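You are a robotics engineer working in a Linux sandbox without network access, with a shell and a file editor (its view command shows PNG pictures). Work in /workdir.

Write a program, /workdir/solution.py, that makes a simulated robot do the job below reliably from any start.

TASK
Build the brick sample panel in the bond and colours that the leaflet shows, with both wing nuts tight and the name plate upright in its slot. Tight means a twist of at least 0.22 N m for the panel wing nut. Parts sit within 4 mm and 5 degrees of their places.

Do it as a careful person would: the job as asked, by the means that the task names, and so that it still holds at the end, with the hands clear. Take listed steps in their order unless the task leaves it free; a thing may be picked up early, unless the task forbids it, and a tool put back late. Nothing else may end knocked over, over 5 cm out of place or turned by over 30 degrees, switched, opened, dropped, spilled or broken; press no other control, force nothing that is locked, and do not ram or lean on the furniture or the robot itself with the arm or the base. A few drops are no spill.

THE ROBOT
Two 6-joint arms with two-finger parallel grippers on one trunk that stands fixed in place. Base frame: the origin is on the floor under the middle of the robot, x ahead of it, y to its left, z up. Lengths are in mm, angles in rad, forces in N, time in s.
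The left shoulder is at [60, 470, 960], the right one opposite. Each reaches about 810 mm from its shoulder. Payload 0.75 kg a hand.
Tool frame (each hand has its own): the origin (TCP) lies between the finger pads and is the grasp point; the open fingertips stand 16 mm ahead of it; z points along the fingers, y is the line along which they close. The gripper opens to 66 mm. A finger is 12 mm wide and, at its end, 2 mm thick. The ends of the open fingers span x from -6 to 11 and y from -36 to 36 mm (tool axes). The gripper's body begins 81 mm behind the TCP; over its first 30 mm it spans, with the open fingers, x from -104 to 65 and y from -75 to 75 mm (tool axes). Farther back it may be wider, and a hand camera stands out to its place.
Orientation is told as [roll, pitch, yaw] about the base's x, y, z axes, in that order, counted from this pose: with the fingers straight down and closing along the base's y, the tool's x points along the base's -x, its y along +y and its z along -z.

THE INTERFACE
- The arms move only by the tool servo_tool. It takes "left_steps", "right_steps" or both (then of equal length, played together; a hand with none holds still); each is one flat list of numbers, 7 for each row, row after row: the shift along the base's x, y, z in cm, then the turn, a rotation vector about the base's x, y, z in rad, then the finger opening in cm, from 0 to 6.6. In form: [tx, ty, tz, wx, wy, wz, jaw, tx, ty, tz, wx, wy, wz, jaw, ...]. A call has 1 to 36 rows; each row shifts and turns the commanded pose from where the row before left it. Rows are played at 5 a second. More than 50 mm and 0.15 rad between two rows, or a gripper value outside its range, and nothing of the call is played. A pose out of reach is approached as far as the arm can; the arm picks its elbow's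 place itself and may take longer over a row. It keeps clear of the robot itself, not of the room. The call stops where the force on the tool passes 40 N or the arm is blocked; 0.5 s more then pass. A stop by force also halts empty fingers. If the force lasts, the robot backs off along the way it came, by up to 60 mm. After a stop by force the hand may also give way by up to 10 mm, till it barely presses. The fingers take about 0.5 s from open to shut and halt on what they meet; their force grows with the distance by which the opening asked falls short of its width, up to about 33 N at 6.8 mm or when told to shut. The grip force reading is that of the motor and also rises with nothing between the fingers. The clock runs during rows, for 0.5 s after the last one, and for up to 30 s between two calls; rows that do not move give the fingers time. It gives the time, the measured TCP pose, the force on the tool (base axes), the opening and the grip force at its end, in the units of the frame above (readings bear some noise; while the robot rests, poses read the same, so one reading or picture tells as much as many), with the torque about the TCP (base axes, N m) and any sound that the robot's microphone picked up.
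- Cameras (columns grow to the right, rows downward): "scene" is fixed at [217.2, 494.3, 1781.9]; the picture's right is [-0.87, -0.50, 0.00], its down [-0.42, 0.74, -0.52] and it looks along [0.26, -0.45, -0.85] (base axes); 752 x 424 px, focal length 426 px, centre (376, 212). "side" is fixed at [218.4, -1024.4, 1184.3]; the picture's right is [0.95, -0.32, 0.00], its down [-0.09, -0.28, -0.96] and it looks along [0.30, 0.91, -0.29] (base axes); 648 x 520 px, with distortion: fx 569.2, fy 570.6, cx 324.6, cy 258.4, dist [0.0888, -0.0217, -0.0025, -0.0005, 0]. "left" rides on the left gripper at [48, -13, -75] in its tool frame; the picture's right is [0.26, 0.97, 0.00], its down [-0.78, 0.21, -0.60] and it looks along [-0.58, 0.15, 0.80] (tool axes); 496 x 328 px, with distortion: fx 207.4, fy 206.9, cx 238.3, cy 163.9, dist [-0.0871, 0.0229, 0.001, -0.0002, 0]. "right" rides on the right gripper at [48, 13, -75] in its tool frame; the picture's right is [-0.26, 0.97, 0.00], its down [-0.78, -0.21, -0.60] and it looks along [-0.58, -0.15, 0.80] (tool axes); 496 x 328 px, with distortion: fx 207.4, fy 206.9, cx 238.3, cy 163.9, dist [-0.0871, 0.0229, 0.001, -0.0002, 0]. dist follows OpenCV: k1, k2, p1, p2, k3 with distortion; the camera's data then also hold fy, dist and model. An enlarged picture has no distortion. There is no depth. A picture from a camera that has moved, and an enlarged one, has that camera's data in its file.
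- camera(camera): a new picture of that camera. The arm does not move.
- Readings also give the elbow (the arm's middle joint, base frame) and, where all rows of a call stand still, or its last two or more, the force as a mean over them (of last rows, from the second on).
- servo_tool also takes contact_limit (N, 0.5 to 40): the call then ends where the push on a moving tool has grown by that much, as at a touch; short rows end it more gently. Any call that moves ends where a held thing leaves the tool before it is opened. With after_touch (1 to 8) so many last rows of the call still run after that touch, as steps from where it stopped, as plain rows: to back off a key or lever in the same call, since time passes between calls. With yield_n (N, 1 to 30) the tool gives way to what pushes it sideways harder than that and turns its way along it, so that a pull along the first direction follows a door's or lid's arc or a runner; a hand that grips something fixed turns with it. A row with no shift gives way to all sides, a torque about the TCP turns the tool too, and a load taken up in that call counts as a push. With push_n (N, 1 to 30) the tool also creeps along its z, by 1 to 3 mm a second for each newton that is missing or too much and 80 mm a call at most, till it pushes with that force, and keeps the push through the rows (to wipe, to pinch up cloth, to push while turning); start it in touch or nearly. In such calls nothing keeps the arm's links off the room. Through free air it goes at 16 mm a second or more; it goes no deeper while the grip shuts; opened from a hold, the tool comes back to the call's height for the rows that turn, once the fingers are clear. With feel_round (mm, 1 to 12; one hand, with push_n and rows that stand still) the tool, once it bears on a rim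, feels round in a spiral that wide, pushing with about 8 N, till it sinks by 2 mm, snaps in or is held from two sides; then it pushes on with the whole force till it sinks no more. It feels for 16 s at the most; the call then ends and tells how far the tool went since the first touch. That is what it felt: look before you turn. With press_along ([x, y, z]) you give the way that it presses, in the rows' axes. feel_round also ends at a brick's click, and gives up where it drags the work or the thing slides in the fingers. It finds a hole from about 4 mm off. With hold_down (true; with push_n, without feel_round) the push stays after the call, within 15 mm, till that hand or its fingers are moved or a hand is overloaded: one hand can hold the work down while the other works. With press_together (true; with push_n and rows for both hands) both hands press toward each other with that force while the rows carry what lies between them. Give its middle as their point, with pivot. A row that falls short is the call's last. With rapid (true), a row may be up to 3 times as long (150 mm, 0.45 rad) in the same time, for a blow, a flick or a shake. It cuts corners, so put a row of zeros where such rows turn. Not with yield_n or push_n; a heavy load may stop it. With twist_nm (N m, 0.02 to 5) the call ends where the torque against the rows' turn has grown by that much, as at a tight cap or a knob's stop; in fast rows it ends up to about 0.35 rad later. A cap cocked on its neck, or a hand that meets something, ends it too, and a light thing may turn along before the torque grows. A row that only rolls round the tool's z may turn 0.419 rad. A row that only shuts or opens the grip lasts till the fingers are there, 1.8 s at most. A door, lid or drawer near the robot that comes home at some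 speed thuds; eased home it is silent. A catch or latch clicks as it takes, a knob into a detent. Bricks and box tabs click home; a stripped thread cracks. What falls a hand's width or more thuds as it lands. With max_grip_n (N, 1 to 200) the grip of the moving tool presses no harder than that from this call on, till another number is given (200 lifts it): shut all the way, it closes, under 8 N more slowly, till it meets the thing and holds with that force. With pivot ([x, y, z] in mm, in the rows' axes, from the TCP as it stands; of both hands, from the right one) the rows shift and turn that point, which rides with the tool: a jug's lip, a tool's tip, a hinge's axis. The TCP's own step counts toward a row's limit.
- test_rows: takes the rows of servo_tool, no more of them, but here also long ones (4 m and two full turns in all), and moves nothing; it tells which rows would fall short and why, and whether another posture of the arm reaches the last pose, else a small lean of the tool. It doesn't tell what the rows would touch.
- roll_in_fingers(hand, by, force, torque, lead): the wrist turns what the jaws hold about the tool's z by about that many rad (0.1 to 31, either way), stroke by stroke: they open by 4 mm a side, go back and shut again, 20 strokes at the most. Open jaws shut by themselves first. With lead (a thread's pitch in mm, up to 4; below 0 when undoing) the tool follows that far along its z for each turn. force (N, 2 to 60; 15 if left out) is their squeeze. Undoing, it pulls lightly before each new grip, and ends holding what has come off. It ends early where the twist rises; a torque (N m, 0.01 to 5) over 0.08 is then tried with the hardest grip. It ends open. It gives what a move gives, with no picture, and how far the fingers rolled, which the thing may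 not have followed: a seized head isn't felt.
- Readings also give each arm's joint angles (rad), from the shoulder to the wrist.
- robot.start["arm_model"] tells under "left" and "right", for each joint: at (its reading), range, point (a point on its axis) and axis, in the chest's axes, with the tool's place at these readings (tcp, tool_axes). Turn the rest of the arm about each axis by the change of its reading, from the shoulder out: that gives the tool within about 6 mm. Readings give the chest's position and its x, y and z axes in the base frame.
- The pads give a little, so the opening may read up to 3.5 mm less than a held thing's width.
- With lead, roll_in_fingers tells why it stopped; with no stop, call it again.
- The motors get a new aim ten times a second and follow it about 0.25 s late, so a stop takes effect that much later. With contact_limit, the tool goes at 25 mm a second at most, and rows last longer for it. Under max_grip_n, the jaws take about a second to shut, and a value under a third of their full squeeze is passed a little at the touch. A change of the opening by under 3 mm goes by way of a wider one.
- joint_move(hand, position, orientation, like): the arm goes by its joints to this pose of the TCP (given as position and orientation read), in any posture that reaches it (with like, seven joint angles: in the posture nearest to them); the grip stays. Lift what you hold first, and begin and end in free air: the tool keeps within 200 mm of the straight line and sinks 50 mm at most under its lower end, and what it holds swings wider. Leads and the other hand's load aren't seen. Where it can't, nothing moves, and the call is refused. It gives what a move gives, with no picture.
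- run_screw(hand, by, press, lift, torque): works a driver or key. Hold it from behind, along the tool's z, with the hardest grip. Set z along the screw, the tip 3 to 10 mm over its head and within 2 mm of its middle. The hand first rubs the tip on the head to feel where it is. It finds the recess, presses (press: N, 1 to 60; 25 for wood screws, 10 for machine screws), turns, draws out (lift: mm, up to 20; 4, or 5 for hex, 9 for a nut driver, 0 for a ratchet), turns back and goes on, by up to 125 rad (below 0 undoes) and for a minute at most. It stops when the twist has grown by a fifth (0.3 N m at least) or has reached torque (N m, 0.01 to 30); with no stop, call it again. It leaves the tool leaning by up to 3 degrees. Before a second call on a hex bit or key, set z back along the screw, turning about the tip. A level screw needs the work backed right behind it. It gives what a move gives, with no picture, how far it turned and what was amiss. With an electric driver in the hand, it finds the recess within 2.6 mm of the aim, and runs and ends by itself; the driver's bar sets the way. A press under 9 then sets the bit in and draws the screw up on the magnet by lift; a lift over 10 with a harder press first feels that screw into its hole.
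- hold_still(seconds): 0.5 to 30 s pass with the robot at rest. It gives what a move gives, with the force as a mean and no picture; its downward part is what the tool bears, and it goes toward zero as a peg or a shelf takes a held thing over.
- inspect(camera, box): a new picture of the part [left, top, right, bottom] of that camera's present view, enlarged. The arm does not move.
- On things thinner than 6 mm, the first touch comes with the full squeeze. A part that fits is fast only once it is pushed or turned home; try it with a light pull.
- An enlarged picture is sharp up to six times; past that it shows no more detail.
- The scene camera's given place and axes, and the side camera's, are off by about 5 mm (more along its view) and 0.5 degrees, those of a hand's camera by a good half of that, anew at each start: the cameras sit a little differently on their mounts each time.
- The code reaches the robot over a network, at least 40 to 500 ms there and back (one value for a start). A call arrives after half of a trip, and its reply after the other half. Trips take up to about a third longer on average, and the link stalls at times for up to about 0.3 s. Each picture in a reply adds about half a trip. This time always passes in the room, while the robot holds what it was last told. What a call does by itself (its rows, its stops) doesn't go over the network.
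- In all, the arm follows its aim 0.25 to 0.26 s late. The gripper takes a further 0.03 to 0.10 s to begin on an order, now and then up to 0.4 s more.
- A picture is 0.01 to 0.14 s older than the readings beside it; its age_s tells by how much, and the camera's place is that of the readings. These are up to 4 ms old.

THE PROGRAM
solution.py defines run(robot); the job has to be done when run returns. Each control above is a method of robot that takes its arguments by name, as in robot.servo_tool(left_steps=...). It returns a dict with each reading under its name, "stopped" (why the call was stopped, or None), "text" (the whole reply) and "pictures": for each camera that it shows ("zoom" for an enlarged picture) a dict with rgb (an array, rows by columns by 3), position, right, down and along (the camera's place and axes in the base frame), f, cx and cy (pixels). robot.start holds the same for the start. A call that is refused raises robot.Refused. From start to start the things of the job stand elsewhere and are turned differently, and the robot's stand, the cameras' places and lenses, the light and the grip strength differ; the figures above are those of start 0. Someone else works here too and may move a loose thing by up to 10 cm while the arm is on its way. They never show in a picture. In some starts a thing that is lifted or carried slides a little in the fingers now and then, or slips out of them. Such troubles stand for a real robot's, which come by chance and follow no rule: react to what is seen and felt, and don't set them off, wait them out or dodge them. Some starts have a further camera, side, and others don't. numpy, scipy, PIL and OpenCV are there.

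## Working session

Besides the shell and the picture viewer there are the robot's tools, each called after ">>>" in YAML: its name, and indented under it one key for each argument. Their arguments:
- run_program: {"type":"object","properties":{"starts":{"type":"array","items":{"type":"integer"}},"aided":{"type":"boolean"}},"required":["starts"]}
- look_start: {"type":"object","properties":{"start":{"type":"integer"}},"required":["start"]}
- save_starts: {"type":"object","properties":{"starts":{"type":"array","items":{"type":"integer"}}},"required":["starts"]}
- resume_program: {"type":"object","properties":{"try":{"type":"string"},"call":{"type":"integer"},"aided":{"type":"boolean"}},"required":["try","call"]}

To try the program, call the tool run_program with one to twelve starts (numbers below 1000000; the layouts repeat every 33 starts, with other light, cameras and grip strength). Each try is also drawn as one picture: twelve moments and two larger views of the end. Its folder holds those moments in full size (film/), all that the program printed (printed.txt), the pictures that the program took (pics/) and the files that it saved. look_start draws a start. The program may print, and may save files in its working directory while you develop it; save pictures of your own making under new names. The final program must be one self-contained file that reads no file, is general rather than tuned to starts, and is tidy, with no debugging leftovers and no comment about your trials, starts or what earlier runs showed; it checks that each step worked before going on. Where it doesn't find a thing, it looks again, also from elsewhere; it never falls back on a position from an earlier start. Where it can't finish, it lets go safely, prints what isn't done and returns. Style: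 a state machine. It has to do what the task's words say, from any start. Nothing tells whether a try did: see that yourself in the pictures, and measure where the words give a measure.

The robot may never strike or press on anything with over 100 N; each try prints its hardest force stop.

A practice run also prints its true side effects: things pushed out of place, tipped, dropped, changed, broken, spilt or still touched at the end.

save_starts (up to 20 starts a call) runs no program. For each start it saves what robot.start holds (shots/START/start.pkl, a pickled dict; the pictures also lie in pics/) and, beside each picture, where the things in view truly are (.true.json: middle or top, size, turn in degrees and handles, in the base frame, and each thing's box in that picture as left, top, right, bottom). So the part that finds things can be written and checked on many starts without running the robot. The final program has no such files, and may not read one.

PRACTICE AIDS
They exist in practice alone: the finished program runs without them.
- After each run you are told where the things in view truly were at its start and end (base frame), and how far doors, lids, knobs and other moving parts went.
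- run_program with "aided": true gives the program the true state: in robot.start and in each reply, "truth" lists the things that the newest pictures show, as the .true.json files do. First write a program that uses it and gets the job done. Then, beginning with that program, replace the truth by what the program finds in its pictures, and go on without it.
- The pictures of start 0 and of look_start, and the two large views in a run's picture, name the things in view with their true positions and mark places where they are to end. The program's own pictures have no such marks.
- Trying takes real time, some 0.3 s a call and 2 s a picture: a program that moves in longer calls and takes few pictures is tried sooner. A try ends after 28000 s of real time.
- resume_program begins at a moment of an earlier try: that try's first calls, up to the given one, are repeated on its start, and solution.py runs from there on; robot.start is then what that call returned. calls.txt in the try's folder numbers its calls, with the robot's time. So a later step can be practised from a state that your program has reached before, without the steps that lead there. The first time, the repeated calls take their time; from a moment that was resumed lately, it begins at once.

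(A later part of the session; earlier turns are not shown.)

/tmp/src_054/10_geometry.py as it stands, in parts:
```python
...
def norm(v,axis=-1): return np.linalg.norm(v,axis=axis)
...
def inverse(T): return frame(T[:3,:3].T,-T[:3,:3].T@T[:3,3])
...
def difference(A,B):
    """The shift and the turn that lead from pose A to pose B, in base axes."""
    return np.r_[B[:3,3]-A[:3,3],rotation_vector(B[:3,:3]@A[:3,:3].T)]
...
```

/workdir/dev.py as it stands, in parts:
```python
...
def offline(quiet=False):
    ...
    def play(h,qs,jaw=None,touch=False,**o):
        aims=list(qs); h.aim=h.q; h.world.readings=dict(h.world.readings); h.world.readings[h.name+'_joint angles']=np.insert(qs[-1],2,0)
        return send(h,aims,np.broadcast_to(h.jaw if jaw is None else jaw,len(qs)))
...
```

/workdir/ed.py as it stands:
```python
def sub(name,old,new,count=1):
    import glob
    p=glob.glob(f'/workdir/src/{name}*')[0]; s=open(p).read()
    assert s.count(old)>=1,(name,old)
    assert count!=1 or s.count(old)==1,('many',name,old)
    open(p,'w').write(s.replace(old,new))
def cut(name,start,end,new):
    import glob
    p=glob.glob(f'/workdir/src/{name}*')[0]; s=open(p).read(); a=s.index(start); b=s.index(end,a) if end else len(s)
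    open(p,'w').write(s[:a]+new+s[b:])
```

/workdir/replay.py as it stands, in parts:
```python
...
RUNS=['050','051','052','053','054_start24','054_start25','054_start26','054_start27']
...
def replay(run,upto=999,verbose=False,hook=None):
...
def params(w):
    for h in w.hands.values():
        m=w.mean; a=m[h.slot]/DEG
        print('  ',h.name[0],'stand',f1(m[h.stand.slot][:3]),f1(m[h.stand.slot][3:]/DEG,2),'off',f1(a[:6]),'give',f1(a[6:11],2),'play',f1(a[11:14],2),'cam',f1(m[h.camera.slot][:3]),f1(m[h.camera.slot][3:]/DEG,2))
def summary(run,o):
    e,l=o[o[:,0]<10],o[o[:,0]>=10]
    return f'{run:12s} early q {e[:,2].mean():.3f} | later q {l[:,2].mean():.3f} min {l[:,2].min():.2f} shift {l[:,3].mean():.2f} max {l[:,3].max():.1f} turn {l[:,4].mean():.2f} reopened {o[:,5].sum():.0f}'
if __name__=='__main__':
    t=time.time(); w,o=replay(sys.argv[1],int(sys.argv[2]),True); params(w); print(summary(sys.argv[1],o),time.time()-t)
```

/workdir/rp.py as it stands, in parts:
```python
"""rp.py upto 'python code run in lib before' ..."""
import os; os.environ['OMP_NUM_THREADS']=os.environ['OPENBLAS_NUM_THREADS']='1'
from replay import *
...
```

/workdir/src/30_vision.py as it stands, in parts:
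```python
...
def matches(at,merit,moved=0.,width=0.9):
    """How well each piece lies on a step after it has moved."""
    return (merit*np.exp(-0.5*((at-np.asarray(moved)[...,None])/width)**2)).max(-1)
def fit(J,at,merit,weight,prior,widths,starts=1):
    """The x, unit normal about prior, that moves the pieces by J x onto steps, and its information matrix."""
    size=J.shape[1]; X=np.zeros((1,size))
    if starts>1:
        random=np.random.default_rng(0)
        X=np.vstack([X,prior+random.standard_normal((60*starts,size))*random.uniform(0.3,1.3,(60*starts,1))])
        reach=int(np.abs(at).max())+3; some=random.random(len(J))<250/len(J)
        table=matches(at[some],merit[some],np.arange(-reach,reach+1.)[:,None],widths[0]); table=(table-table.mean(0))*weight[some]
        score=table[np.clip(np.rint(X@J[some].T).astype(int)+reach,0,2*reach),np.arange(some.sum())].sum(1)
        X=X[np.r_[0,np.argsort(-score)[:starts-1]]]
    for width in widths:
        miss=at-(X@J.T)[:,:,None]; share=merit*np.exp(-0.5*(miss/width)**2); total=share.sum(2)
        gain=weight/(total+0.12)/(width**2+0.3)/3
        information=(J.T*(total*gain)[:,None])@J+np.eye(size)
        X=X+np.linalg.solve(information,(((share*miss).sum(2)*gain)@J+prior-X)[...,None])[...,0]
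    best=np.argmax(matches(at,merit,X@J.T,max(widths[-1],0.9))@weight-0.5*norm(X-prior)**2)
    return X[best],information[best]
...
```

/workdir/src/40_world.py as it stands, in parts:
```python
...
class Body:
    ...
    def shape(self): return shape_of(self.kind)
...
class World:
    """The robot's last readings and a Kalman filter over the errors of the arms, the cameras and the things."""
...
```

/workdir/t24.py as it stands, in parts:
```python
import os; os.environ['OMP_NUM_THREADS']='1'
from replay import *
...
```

```bash
cd /workdir; python3 - <<'E'
from ed import *
cut('30_',"def fit(","    for width in widths:",'''def seek(J,at,merit,weight,count):
    """So many promising values of the unit normal x that moves the pieces by J x, found by random trials."""
    random=np.random.default_rng(0); reach=int(np.abs(at).max())+3; some=random.random(len(J))<250/len(J)
    table=matches(at[some],merit[some],np.arange(-reach,reach+1.)[:,None],2.5); table=(table-table.mean(0))*weight[some]
    def trials(shape,size): return size*random.standard_normal(shape+J.shape[1:])*random.uniform(0.3,1.3,shape+(1,))
    def score(X): return table[np.clip(np.rint(X@J[some].T).astype(int)+reach,0,2*reach),np.arange(some.sum())].sum(-1)
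    X=trials((150*count,),1); X=X[np.argsort(-score(X))[:count]]
    for size in (0.3,0.12):
        near=np.vstack([X[None],X+trials((40,count),size)]); X=near[score(near).argmax(0),np.arange(count)]
    return X
def fit(J,at,merit,weight,prior,widths,starts=1):
    """The x, unit normal about prior, that moves the pieces by J x onto steps, and its information matrix."""
    size=J.shape[1]; X=np.zeros((1,size))
    if starts>1: X=np.vstack([X,seek(J,at,merit,weight,starts-1)])
''')
E
cat > rs.py <<'E'
"""stress: rs.py upto seeds code...   (code 'REF' makes the reference)"""
import os; os.environ['OMP_NUM_THREADS']=os.environ['OPENBLAS_NUM_THREADS']='1'
from replay import *
import replay as RP,multiprocessing as mp
cv2.setNumThreads(1)
def ref(run):
    w,o=replay(run,140); out={}; print(summary(run,o)); params(w)
    for h in w.hands.values(): w.mean[h.slot.stop-6:h.slot.stop]=0; out[h.name]=w.mean[h.slot][:6].copy()
    for i in o[:,0].astype(int):
        c=load(run,i); h=w.hands[c['cam']]; w.readings=dict(c['r'],time=i); h.load=c['load'][h.name]; out[i]=inverse(w.base.pose)@h.pose
    return out
def one(a):
    run,seed,upto,code=a; exec(code,lib.__dict__); R=pickle.load(open('/tmp/ref.pkl','rb'))[run]; rng=np.random.default_rng([seed,RUNS.index(run)]); old=RP.load
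    d={h:(R[h]-ARM_DOUBT[:6]*rng.standard_normal(6)*0.9)*(seed>0) for h in SIDE}
    def load(run,i):
        c=old(run,i)
        for h in SIDE: c['r'][h+'_joint angles']=np.array(c['r'][h+'_joint angles'])+np.insert(d[h],2,0)
        return c
    RP.load=load; E={}; pend=[]
    def hook(w,i,c):
        pass
    learn=World.learn
    def spy(w,name,*a,**k):
        q=learn(w,name,*a,**k); i=w.readings['time']
        if i in R and w.base: e=difference(R[i],inverse(w.base.pose)@w.hands[name].pose); E[i]=norm(e[:3]),norm(e[3:])/DEG
        return q
    World.learn=spy; w,o=replay(run,upto,False)
    return np.column_stack([o,[E[i] for i in o[:,0].astype(int)]])
if __name__=='__main__':
    if sys.argv[1]=='REF':
        with mp.Pool(2,maxtasksperchild=1) as p: pickle.dump(dict(zip(RUNS,p.map(ref,RUNS,1))),open('/tmp/ref.pkl','wb'))
        sys.exit()
    seeds=eval(sys.argv[2])
    for code in sys.argv[3:]:
        t=time.time(); jobs=[(r,s,int(sys.argv[1]),open(code).read() if code.endswith('.py') else code) for r in RUNS for s in seeds]
        with mp.Pool(2,maxtasksperchild=1) as p: res=p.map(one,jobs,1)
        print('==',code[:150])
        for k,r in enumerate(RUNS): print(f'{r:12s}',*[f'| q {o[o[:,0]<10,2].min():.2f} {o[o[:,0]<10,2].mean():.2f} {o[o[:,0]>=10,2].mean():.2f} err {o[o[:,0]>=10,6].mean():.1f} {o[o[:,0]>=10,7].mean():.2f} R{o[:,5].sum():.0f}' for o in res[k*len(seeds):(k+1)*len(seeds)]])
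        o=np.vstack(res); l=o[o[:,0]>=10]; print(summary('ALL',o),f'err {l[:,6].mean():.2f} p95 {np.percentile(l[:,6],95):.1f} turn {l[:,7].mean():.2f}  {time.time()-t:.0f}s',flush=True)
E
python3 rs.py REF;  python3 rs.py 20 "[0,1,2]" pass
```

```text
050          early q 0.670 | later q 0.576 min 0.34 shift 1.01 max 11.3 turn 0.18 reopened 1
   l stand [-0.3 -1.6 1.3] [0.06 0.07 -0.01] off [1.4 0.1 -0.1 -4.0 1.0 -1.4] give [-0.01 0.00 0.24 0.06 -0.01] play [0.04 0.02 -0.07] cam [-1.8 2.1 -3.3] [0.06 0.02 -0.34]
   r stand [-0.3 1.3 0.4] [0.07 0.14 -0.00] off [0.1 -0.4 0.3 0.1 0.5 -0.8] give [0.03 -0.04 0.16 -0.01 0.01] play [-0.00 0.23 0.03] cam [-2.1 1.1 1.8] [0.48 0.39 0.17]
051          early q 0.554 | later q 0.559 min 0.35 shift 0.85 max 3.5 turn 0.17 reopened 5
   l stand [0.1 -2.5 2.4] [0.15 -0.10 -0.00] off [0.7 -0.0 0.5 -3.5 -0.6 2.9] give [-0.00 -0.04 0.00 0.13 -0.00] play [0.05 -0.05 -0.01] cam [-0.1 1.9 5.5] [0.03 0.28 0.07]
   r stand [0.6 2.4 0.5] [-0.00 0.00 0.01] off [1.7 0.5 -0.8 -3.7 -0.7 -0.7] give [0.00 0.01 0.06 0.07 -0.02] play [0.01 0.07 -0.11] cam [-0.9 -2.2 -1.5] [0.39 0.29 0.45]
053          early q 0.576 | later q 0.570 min 0.40 shift 0.75 max 2.8 turn 0.16 reopened 0
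   l stand [0.2 0.5 1.8] [-0.00 0.02 0.00] off [-0.3 -0.1 0.0 0.6 0.0 -1.1] give [0.00 -0.02 0.00 0.28 -0.01] play [0.05 0.02 -0.06] cam [0.5 0.7 3.2] [0.21 0.02 0.08]
   r stand [0.0 -0.3 1.6] [0.06 0.00 -0.00] off [-0.6 -0.4 0.8 2.3 -1.1 2.8] give [-0.01 0.02 -0.02 0.04 -0.03] play [-0.01 -0.01 -0.19] cam [-4.2 1.6 -0.8] [0.35 -0.08 0.24]
052          early q 0.630 | later q 0.588 min 0.39 shift 0.91 max 3.7 turn 0.18 reopened 1
   l stand [-0.2 0.1 0.6] [-0.01 0.02 -0.00] off [0.5 -0.0 -0.0 -2.3 1.2 -2.0] give [0.00 0.00 -0.13 0.15 0.01] play [0.09 0.06 0.05] cam [-1.4 1.6 3.0] [-0.19 0.21 -0.14]
   r stand [0.4 -0.0 0.6] [0.27 0.19 -0.01] off [-1.1 -0.2 -0.1 4.0 1.0 -1.4] give [-0.01 -0.00 -0.10 0.13 0.01] play [-0.04 0.02 0.03] cam [-1.8 1.7 -1.5] [0.41 -0.24 0.08]
054_start24  early q 0.593 | later q 0.571 min 0.33 shift 0.79 max 2.7 turn 0.15 reopened 0
   l stand [0.5 0.0 2.0] [-0.06 -0.06 0.01] off [-1.2 -0.1 0.4 3.8 0.4 1.5] give [0.01 -0.02 0.11 0.16 -0.01] play [-0.01 0.04 -0.04] cam [3.6 -1.5 -0.7] [0.18 -0.03 -0.37]
   r stand [-0.7 -1.3 0.7] [0.02 0.06 0.00] off [0.1 0.0 -0.0 -0.2 0.4 -1.5] give [-0.02 0.03 0.10 -0.14 -0.00] play [-0.01 0.16 0.00] cam [1.2 0.9 3.4] [0.20 -0.04 0.11]
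054_start25  early q 0.527 | later q 0.548 min 0.33 shift 0.74 max 3.1 turn 0.14 reopened 1
   l stand [0.3 0.1 0.9] [-0.08 0.12 0.00] off [-0.5 -0.4 0.3 0.6 1.0 -0.5] give [-0.01 -0.03 -0.01 0.26 -0.01] play [0.08 -0.01 -0.13] cam [0.6 0.5 -6.9] [-0.05 0.02 -0.36]
   r stand [0.4 0.1 1.2] [0.11 0.08 -0.00] off [-0.6 -0.2 0.2 2.6 -0.3 0.1] give [0.01 -0.03 -0.11 -0.02 -0.03] play [0.04 0.14 -0.12] cam [-2.6 0.0 -1.0] [0.19 0.41 0.35]
054_start26  early q 0.565 | later q 0.504 min 0.36 shift 1.44 max 6.8 turn 0.25 reopened 2
   l stand [-0.3 1.2 0.6] [0.03 0.02 0.00] off [-0.1 -0.8 1.1 1.4 -2.1 -0.8] give [0.04 -0.06 -0.07 -0.48 0.04] play [-0.00 0.23 0.22] cam [0.5 4.2 -2.8] [0.31 -0.10 -0.20]
   r stand [-0.4 -1.0 -0.0] [0.08 0.07 -0.00] off [-0.7 -0.7 0.6 2.3 -0.7 2.1] give [-0.00 -0.00 0.01 -0.01 -0.02] play [0.11 0.05 -0.13] cam [2.1 -0.2 6.0] [0.34 0.18 0.27]
054_start27  early q 0.555 | later q 0.546 min 0.35 shift 0.80 max 2.9 turn 0.15 reopened 3
   l stand [-0.4 1.1 0.3] [-0.06 0.09 0.00] off [-0.4 -0.1 -0.3 1.6 1.7 4.5] give [-0.01 0.01 0.07 -0.04 -0.02] play [0.05 0.03 -0.12] cam [2.2 1.6 4.1] [0.41 -0.09 -0.19]
   r stand [0.4 -0.2 0.9] [0.09 0.05 -0.00] off [-0.6 -0.3 0.6 1.8 1.2 2.3] give [-0.02 0.02 -0.09 0.01 -0.01] play [-0.04 0.18 -0.09] cam [1.4 4.1 -4.1] [0.45 0.09 0.23]
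== pass
050          | q 0.56 0.67 0.57 err 2.0 0.63 R1 | q 0.56 0.67 0.56 err 2.3 0.75 R1 | q 0.56 0.67 0.57 err 2.0 0.61 R0
051          | q 0.48 0.55 0.58 err 1.1 0.31 R0 | q 0.48 0.55 0.58 err 1.1 0.29 R0 | q 0.48 0.55 0.58 err 0.9 0.32 R0
052          | q 0.57 0.63 0.59 err 1.5 0.36 R1 | q 0.57 0.63 0.59 err 1.5 0.37 R1 | q 0.50 0.61 0.59 err 1.6 0.42 R1
053          | q 0.42 0.58 0.57 err 1.2 0.25 R0 | q 0.42 0.58 0.57 err 1.2 0.30 R0 | q 0.42 0.57 0.57 err 1.2 0.24 R0
054_start24  | q 0.50 0.59 0.59 err 1.3 0.22 R0 | q 0.49 0.59 0.59 err 1.3 0.20 R0 | q 0.50 0.59 0.59 err 1.2 0.23 R0
054_start25  | q 0.48 0.53 0.51 err 1.3 0.28 R0 | q 0.48 0.53 0.51 err 1.3 0.29 R0 | q 0.48 0.53 0.51 err 1.3 0.26 R0
054_start26  | q 0.52 0.56 0.51 err 3.2 0.64 R2 | q 0.52 0.57 0.55 err 2.7 0.65 R1 | q 0.51 0.57 0.55 err 2.1 0.65 R1
054_start27  | q 0.51 0.55 0.55 err 2.2 0.22 R1 | q 0.50 0.55 0.55 err 1.8 0.29 R1 | q 0.51 0.55 0.55 err 1.9 0.25 R1
ALL          early q 0.585 | later q 0.564 min 0.41 shift 1.45 max 11.3 turn 0.24 reopened 12 err 1.61 p95 3.4 turn 0.38  104s
```

```bash
cd /workdir && ls && wc -l src/* && cat src/00_head* src/10_geometry* src/20_shapes*
```

```text
__pycache__
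build.py
clean.py
dev.py
ed.py
f1.txt
fork.py
fr.py
kp.py
lg
lib.py
mont.py
o1.txt
o2.txt
off.py
old
ov
p.prof
pics
rec.py
replay.py
rp.py
rr.py
rs.py
runs
shots
show.py
sol_full.py
sol_panel.py
solution.py
src
start0
t1.py
t10.py
t11.py
t12.py
t13.py
t14.py
t15.py
t16.py
t17.py
t2.py
t20.py
t21.py
t22.py
t23.py
t24.py
t25.py
t26.py
t27.py
t28.py
t29.py
t3.py
t30.py
t4.py
t5.py
t6.py
t7.py
t8.py
t9.py
truths.py
v
    20 src/00_head.py
    69 src/10_geometry.py
   148 src/20_shapes.py
   144 src/30_vision.py
    53 src/35_search.py
   143 src/40_world.py
   244 src/50_hand.py
    50 src/60_moves.py
    85 src/62_survey.py
   149 src/65_handling.py
    33 src/68_step.py
   124 src/70_slips.py
    79 src/72_rails.py
    70 src/74_plate.py
   116 src/76_nuts.py
    81 src/80_job.py
  1608 total
"""Builds the brick sample panel: four courses of slips between joint rails, the name plate and two wing nuts.

One Kalman filter holds the errors of both arms, of the cameras and of every part's pose; each picture is matched
against the edges of simple solid models and corrects all of them at once. The job itself is the state machine Job.
Lengths are in mm and angles in rad. Poses are 4 x 4 matrices. A part's frame has y along its length and z up,
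with the origin in the middle of its underside.
"""
import collections
import functools
import itertools
import math

import cv2
import numpy as np
from scipy.ndimage import gaussian_filter1d
from scipy.optimize import differential_evolution
from scipy.sparse.csgraph import dijkstra
from scipy.spatial import ConvexHull
from scipy.spatial.distance import cdist
from scipy.spatial.transform import Rotation
# Geometry and the arms' kinematics
DEG=np.pi/180
EX,EY,EZ=np.eye(3)
SIDE={'left':1,'right':-1}
DOWN=np.diag([-1.,1.,-1.])
FLANGE=np.array([[0.,0.,1.],[0.,1.,0.],[-1.,0.,0.]])
UPPER_ARM,UPPER_ARM_SKEW,FOREARM,WRIST_TO_TCP=np.hypot(60,300),np.arctan2(60,300),300.,200.
JOINT_LOW={1:np.array([-3.,-1.75,0.5,-2.95,0.17,-2.95]),-1:np.array([-3.,-1.75,0.5,-2.95,-1.75,-2.95])}
JOINT_HIGH={1:np.array([3.,1.19,3.,2.95,2.1,2.95]),-1:np.array([3.,1.19,3.,2.95,-0.17,2.95])}

def rx(a):
    c,s=math.cos(a),math.sin(a); return np.array([[1.,0,0],[0,c,-s],[0,s,c]])
def ry(a):
    c,s=math.cos(a),math.sin(a); return np.array([[c,0,s],[0,1,0],[-s,0,c]])
def rz(a):
    c,s=math.cos(a),math.sin(a); return np.array([[c,-s,0],[s,c,0],[0,0,1]])
def rotation(vector): return cv2.Rodrigues(np.array(vector,float))[0]
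def rotation_vector(R): return Rotation.from_matrix(R).as_rotvec()
def norm(v,axis=-1): return np.linalg.norm(v,axis=axis)
def unit(v): return np.asarray(v,float)/(norm(v)[...,None]+1e-12)
def wrap(angle,period=2*np.pi): return (angle+period/2)%period-period/2
def frame(R=np.eye(3),p=(0,0,0)):
    T=np.eye(4); T[:3,:3]=R; T[:3,3]=p; return T
def place(x,y,z,yaw=0.): return frame(rz(yaw),(x,y,z))
def inverse(T): return frame(T[:3,:3].T,-T[:3,:3].T@T[:3,3])
def apply(T,points): return np.asarray(points,float)@T[:3,:3].T+T[:3,3]
def shifted(T,shift): return frame(T[:3,:3],T[:3,3]+shift)
def turned(T,R,centre): return frame(R@T[:3,:3],R@(T[:3,3]-centre)+centre)
def yaw_of(T): return np.arctan2(-T[0,1],T[1,1])
def axes(z,y):
    """The rotation with this z axis and with its y axis nearest to y."""
    z=unit(z); y=unit(y-z*np.dot(y,z)); return np.column_stack([np.cross(y,z),y,z])
def difference(A,B):
    """The shift and the turn that lead from pose A to pose B, in base axes."""
    return np.r_[B[:3,3]-A[:3,3],rotation_vector(B[:3,:3]@A[:3,:3].T)]
def between(A,B,step,turn):
    """Even steps from pose A to pose B."""
    d=difference(A,B); count=int(max(1,np.ceil(norm(d[:3])/step),np.ceil(norm(d[3:])/turn)))
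    return [frame(rotation(d[3:]*t)@A[:3,:3],A[:3,3]+d[:3]*t) for t in np.arange(1,count+1)/count]
def adjoint(T):
    """Maps a small shift and turn in T's own axes to a twist about the base's origin."""
    R=T[:3,:3]; return np.block([[R,np.cross(T[:3,3],R.T).T],[np.zeros((3,3)),R]])
def shoulder(side): return np.array([60.,470.*side,960.])
def chain(side,q):
    """The tool's pose, the joints' axes and a point on each axis."""
    waist=rz(-side*q[0]); upper=waist@ry(q[1]); fore=upper@ry(q[2]-np.pi/2); rolled=fore@rx(-side*q[3]); bent=rolled@ry(q[4])
    root=shoulder(side); elbow=root+60*upper[:,0]+300*upper[:,2]; wrist=elbow+FOREARM*fore[:,0]
    tool=frame(bent@rx(-side*q[5])@FLANGE,wrist+WRIST_TO_TCP*bent[:,0])
    return tool,np.array([-side*EZ,waist[:,1],waist[:,1],-side*fore[:,0],rolled[:,1],-side*bent[:,0]]),np.array([root,root,elbow,wrist,wrist,wrist])
def joint_angles(side,T,wrist):
    """The joint angles that give a tool pose with the elbow up and the wrist bent down (1) or up (-1); nan beyond reach."""
    w=T[:3,3]-WRIST_TO_TCP*T[:3,2]-shoulder(side); d=norm(w)
    if not 50<d<UPPER_ARM+FOREARM: return np.full(6,np.nan)
    azimuth,elevation=np.arctan2(w[1],w[0]),np.arctan2(w[2],np.hypot(w[0],w[1]))
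    lift=np.pi/2-elevation-np.arccos((UPPER_ARM**2+d*d-FOREARM**2)/(2*UPPER_ARM*d))-UPPER_ARM_SKEW
    bend=np.pi-np.arccos((UPPER_ARM**2+FOREARM**2-d*d)/(2*UPPER_ARM*FOREARM))+UPPER_ARM_SKEW
    M=(rz(azimuth)@ry(lift+bend-np.pi/2)).T@T[:3,:3]@FLANGE.T
    return np.array([-side*azimuth,lift,bend,-side*np.arctan2(wrist*M[1,0],-wrist*M[2,0]),wrist*np.arccos(np.clip(M[0,0],-1,1)),-side*np.arctan2(wrist*M[0,1],wrist*M[0,2])])
def gravity(side,q,load):
    """The torque in N m that the arm's weight and a load in kg put on each joint."""
    T,directions,points=chain(side,q); torque=np.zeros(6)
    for mass,at,count in ((0.8,(points[0]+2*points[2])/3,2),(0.75,(points[2]+points[3])/2,3),(0.85,apply(T,[8,0,-105]),6),(load,T[:3,3],6)):
        arm=at-points[:count]
        torque[:count]+=9.81e-3*mass*(arm[:,0]*directions[:count,1]-arm[:,1]*directions[:count,0])
    return torque
def camera_mount(side):
    """A hand camera's nominal pose in the tool frame."""
    along=unit([-0.577,0.153*side,0.802])
    return frame(axes(along,np.cross(along,[0.256*side,0.9666,0])),[48.3,-12.8*side,-74.7])
# The job and solid models of its parts and of the gripper
COURSES=(('full brown','full brown'),('half red','full buff','half red'),('full brown','full brown'),('half buff','full red','half buff'))
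TABLE_Z=740.
FULL,HALF,SLIP_HEIGHT,SLIP_THICK=203.,101.5,57.,20.
RAIL_LENGTH,RAIL_WIDTH,WEB,LIP=444.6,27.,6.,3.5
ROD_Y,ROD_TOP,CHANNEL_FLOOR,FOOT_THICK=208.4,280.,14.,5.5
SLOT_X,SLOT_TOP,SLOT_WIDTH,SLOT_LENGTH,BLOCK_WIDTH,BLOCK_LENGTH=-48.,18.,5.5,102.,15.5,112.
PLATE_LENGTH,PLATE_HEIGHT,PLATE_THICK,HOLDER_FLOOR,HOLDER_TOP=100.,46.,4.,5.,17.
HUB_RADIUS,HUB_HEIGHT,NUT_HEIGHT,WING_THICK=8.1,11.5,23.,3.9
TIP_Z,TIP_X0,TIP_X1=16.,-1.8,9.
COLOURS=dict(table=(4.75,0.12,0.2),steel=(4.97,0.02,0.04),dark=(4.3,0.02,0.02),brown=(4.5,0.25,0.21),red=(4.55,0.73,0.28),buff=(5.05,0.11,0.25),mortar=(4.95,0.03,0.06),brass=(4.7,0.21,0.8),yellow=(5.1,0.16,0.9),wood=(5.2,0.15,0.25),hole=(3.6,0.01,0.02),paper=(5.3,0.05,0.08),black=(3.8,0.04,0.05),unknown=(5.2,0.08,0.08))
PAINT={name:number for number,name in enumerate(COLOURS)}
TINTS,SHADE=np.array(list(COLOURS.values())),np.array([-0.47,0.01,0.015])
MOST_PLANES=10

class Shape:
    """Convex solids that hide and block things, the edges that pictures are matched on, and balls that fill it."""
    def __init__(self): self.planes=[]; self.paints=[]; self.corners=[]; self.edges=[]; self.balls=[]
    def hull(self,corners,paint):
        planes=np.unique(ConvexHull(corners).equations.round(3),axis=0)
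        self.planes.append(np.vstack([planes,np.tile(planes[:1],(MOST_PLANES-len(planes),1))]))
        self.paints.append(PAINT[paint]); self.corners+=list(corners)
        return self
    def edge(self,start,end,face1,face2,radius=0.,weight=1.,sides=(-1,-1)):
        """An edge between two faces, rounded with a radius. With equal faces it is the outline of a round bar."""
        self.edges.append(np.r_[start,end,unit(face1),unit(face2),radius,weight,sides]); return self
    def box(self,low,high,paint,radius=0.,weights=(1,1,1),skip=()):
        """A box; weights are for its edges along x, y and z, and skip names faces (axis, 0 or 1) without edges."""
        self.hull(list(itertools.product(*zip(low,high))),paint)
        inner=np.array([low,high],float)+[[radius],[-radius]]
        for axis,i,j in itertools.product(range(3),(0,1),(0,1)):
            u,v=(axis+1)%3,(axis+2)%3
            if weights[axis] and (u,i) not in skip and (v,j) not in skip:
                ends=inner.copy(); ends[:,u],ends[:,v]=inner[i,u],inner[j,v]
                self.edge(*ends,np.eye(3)[u]*(2*i-1),np.eye(3)[v]*(2*j-1),radius,weights[axis])
        return self
    def block(self,low,high,paint): return self.box(low,high,paint,weights=(0,0,0))
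    def post(self,x,y,bottom,top,radius,paint):
        self.hull([[x+radius*np.cos(a),y+radius*np.sin(a),z] for a in np.arange(8)*np.pi/4 for z in (bottom,top)],paint)
        return self.edge([x,y,bottom],[x,y,top],EZ,EZ,radius).edge([x,y,top],[x,y,bottom],EZ,EZ,radius)
    def marking(self,corners,inner,outer,weight=1.):
        """An anticlockwise outline on a face that looks up."""
        for start,end in zip(corners,np.roll(corners,-1,0)):
            self.edge(start,end,EZ+[0,1e-3,0],EZ,0,weight,(PAINT[inner],PAINT[outer]))
        return self
    def rim(self,centre,radius,up,weight=1.):
        """The edge at one end of an upright cylinder."""
        corners=circle(centre,radius,10)
        for start,end in zip(corners,np.roll(corners,-1,0)): self.edge(start,end,up*EZ,(start+end)/2-centre,0,weight)
        return self
    def fill(self,low,high,radius):
        rows=[np.linspace(a+radius,b-radius,int(np.ceil((b-a-2*radius)/(1.3*radius)))+1) if b-a>2*radius else [(a+b)/2] for a,b in zip(low,high)]
        self.balls+=[[*centre,radius] for centre in itertools.product(*rows)]; return self
    def done(self):
        self.planes,self.paints,self.edges=np.array(self.planes,np.float32),np.array(self.paints),np.array(self.edges).reshape(-1,16)
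        self.low,self.high,self.balls=np.min(self.corners,0),np.max(self.corners,0),np.array(self.balls).reshape(-1,4)
        self.middle=(self.low+self.high)/2
        self.bounds=np.array(Shape().block(self.low,self.high,'unknown').planes) if len(self.balls) else self.planes
        return self

def circle(centre,radius,count=8):
    """A polygon whose sides' middles lie about on the circle."""
    a=np.arange(count)*2*np.pi/count
    return np.array(centre)+radius/np.cos(0.85*np.pi/count)*np.column_stack([np.cos(a),np.sin(a),0*a])
def slip_shape(colour,length):
    end=length/2; shape=Shape().box([-10,4.5-end,0],[10,end-4.5,SLIP_HEIGHT],colour,1.2,(0.7,1,0.7))
    shape.box([-8.8,-end,1],[8.8,5-end,SLIP_HEIGHT-1],'mortar',1.5,(0.5,0,0.5),[(1,1)])
    shape.box([-8.8,end-5,1],[8.8,end,SLIP_HEIGHT-1],'mortar',1.5,(0.5,0,0.5),[(1,0)])
    return shape.fill([-10,-end,0],[10,end,SLIP_HEIGHT],10)
def add_channel(shape,bottom,top,lips_below):
    """A rail's web with its lips."""
    end,side=RAIL_LENGTH/2,RAIL_WIDTH/2; shape.block([-side,-end,bottom],[side,end,top],'steel')
    for k in (-1,1):
        for z,up,lip in ((top,1,LIP),(bottom,-1,LIP*lips_below)):
            if lip: shape.hull([[k*x,y,z+up*h] for x,h in ((11,0),(side,0),(side,lip),(side-1,lip),(11,2)) for y in (-end,end)],'steel')
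            shape.edge([k*side,-end,z+up*lip],[k*side,end,z+up*lip],k*EX,up*EZ)
            shape.edge([-side,k*end,z],[side,k*end,z],k*EY,up*EZ)
        for j in (-1,1): shape.edge([j*side,k*end,bottom-LIP*lips_below],[j*side,k*end,top+LIP],j*EX,k*EY)
    return shape
def rail_shape():
    shape=add_channel(Shape(),LIP,LIP+WEB,True)
    for k in (-1,1): shape.marking(circle([0,k*ROD_Y,LIP+WEB],4.5),'hole','steel',1.5)
    return shape.fill([-RAIL_WIDTH/2,-RAIL_LENGTH/2,0],[RAIL_WIDTH/2,RAIL_LENGTH/2,WEB+2*LIP],9)
def add_pocket(shape,x,bottom,top,paint,weight):
    """A block with a slot for the name plate."""
    shape.box([x-BLOCK_WIDTH/2,-BLOCK_LENGTH/2,bottom],[x+BLOCK_WIDTH/2,BLOCK_LENGTH/2,top],paint,0,(weight,)*3)
    return shape.marking(np.array([[-1,-1,0],[1,-1,0],[1,1,0],[-1,1,0]])*[SLOT_WIDTH/2,SLOT_LENGTH/2,0]+[x,0,top],'hole',paint,2*weight*(paint=='dark'))
def base_shape():
    shape=Shape().box([-60.5,-239.5,0],[29,239.5,FOOT_THICK],'dark',0,(1,1,0),[(2,0)])
    add_channel(shape,FOOT_THICK,CHANNEL_FLOOR,False); add_pocket(shape,SLOT_X,FOOT_THICK,SLOT_TOP,'dark',0.4)
    for k in (-1,1):
        shape.post(0,k*ROD_Y,CHANNEL_FLOOR,ROD_TOP,4,'steel').marking(circle([-40.5,k*220,7],5),'steel','dark',0.6)
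        shape.rim(np.array([0,k*ROD_Y,ROD_TOP]),3,1,0.5)
    return shape
def table_shape():
    """The table's top, in the frame of the panel's base."""
    return Shape().block([-325,-550,-25],[225,550,0],'table')
def leaflet_shape():
    """The leaflet's stand, with the origin in the middle of the board's lower edge."""
    half,lean,high,deep=211,114,281.5,156.5
    board=np.array([[0,half,0],[0,-half,0],[lean,-half,high],[lean,half,high]],float); front=[-high,0,lean]
    shape=Shape().hull(np.vstack([board,board+3*EX]),'paper').box([0,-half,0],[deep,half,2],'paper',0,(0.5,0.5,0),[(2,0),(0,0)])
    for start,end,side in zip(board,np.roll(board,-1,0),(-EZ,-EY,board[2]-board[1],EY)):
        shape.edge(start,end,front,side).edge(start+3*EX,end+3*EX,-np.array(front),side,0,0.2)
    return shape
def plate_shape(bottom=0):
    low,high=[-PLATE_THICK/2,-PLATE_LENGTH/2,bottom],[PLATE_THICK/2,PLATE_LENGTH/2,bottom+PLATE_HEIGHT]
    return Shape().box(low,high,'yellow',0.4,(0.5,1,1)).fill(low,high,5)
def nut_shape():
    shape=Shape().post(0,0,0,HUB_HEIGHT,HUB_RADIUS,'brass').rim(HUB_HEIGHT*EZ,HUB_RADIUS,1).rim(0*EZ,HUB_RADIUS,-1)
    shape.marking(circle(HUB_HEIGHT*EZ,4.4),'unknown','brass',0.7)
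    outline=np.array([[0,7.8,4.6],[0,20,13.7],[0,20,20],[0,17,NUT_HEIGHT],[0,11,NUT_HEIGHT],[0,6.3,12]])
    for wing in (outline,outline@rz(np.pi)):
        shape.hull(np.vstack([wing+WING_THICK/2*EX,wing-WING_THICK/2*EX]),'brass')
        for start,end,k in ((a,b,k) for a,b in zip(wing,wing[1:]) for k in (-1,1)):
            outward=np.cross(end-start,EX)*np.sign(wing[0,1])
            shape.edge(start+k*WING_THICK/2*EX,end+k*WING_THICK/2*EX,k*EX,outward)
    return shape.fill([-8,-20,0],[8,20,NUT_HEIGHT],8)
def finger_shape(k):
    """The finger on the tool's side k, with its pad at y = 0."""
    def section(z,x0,x1,inner,outer): return [[x0,k*inner,z],[x1,k*inner,z],[x1,k*outer,z],[x0,k*outer,z]]
    tip,root=section(15.4,-1.7,8.5,-0.25,0.1),section(-20,-13.3,15.5,2.9,15.7)
    middle,knuckle=section(-36,-16,20,3,27),section(-50,-16,22,3,48)
    shape=Shape().hull(tip+root,'black').hull(root+middle,'black').hull(middle+knuckle,'black').hull(knuckle+section(-75,-16,22,3,48),'black')
    faces=np.array([[-1,0,0.15],[0,-k,0],[1,0,0.15],[0,k,0.48]])
    for i in range(4): shape.edge(tip[i],root[i],faces[i],faces[(i+1)%4])
    shape.edge(tip[0],tip[1],faces[1],EZ,0,2).edge(tip[2],tip[3],faces[3],EZ,0,2)
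    for z,radius in ((14,2),(9,3),(2,4.5),(-7,6.5),(-18,9),(-32,13)):
        shape.balls+=[[3.5+x*max(0,9-0.22*z-radius),k*radius,z,radius] for x in (-1,1)]
    shape.balls+=[[3.5+x*(7-0.2*z),2*k,z,2] for z in range(-4,-50,-9) for x in (-1,1)]
    return shape.fill([-12,min(0,k*46),-70],[20,max(0,k*46),-38],15)
def gripper_shape():
    shape=Shape()
    for low,high,radius in (([-24,-76,-102],[28,76,-74],13),([-31,-56,-102],[30,56,-74],14),([-39,-38,-102],[33,38,-74],14),
            ([-104,-24,-140],[-45,24,-90],16),([-45,-32,-160],[28,32,-102],22),([-25,-30,-225],[25,30,-160],27)):
        shape.block(low,high,'black').fill(low,high,radius)
    return shape.fill([38,-22,-98],[70,22,-68],14)

@functools.lru_cache(None)
def shape_of(kind):
    """The model of a kind of thing; a slip's kind is its size and colour, as in 'full red'."""
    size,_,colour=kind.partition(' ')
    if size in ('full','half'): return slip_shape(colour,FULL if size=='full' else HALF).done()
    makers={'rail':rail_shape,'base':base_shape,'table':table_shape,'leaflet':leaflet_shape,'plate':plate_shape,'nut':nut_shape,'gripper':gripper_shape,
        'holder':lambda:add_pocket(Shape(),0,0,HOLDER_TOP,'wood',0.7),'plate in holder':lambda:add_pocket(plate_shape(HOLDER_FLOOR),0,0,HOLDER_TOP,'wood',0.7),
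        'finger -':lambda:finger_shape(-1),'finger +':lambda:finger_shape(1),
        'platform':lambda:Shape().block([-300,-700,800],[170,700,900],'black'),'limb':lambda:Shape().block([-32,-32,-20],[32,32,320],'black')}
    return makers[kind]().done()
```

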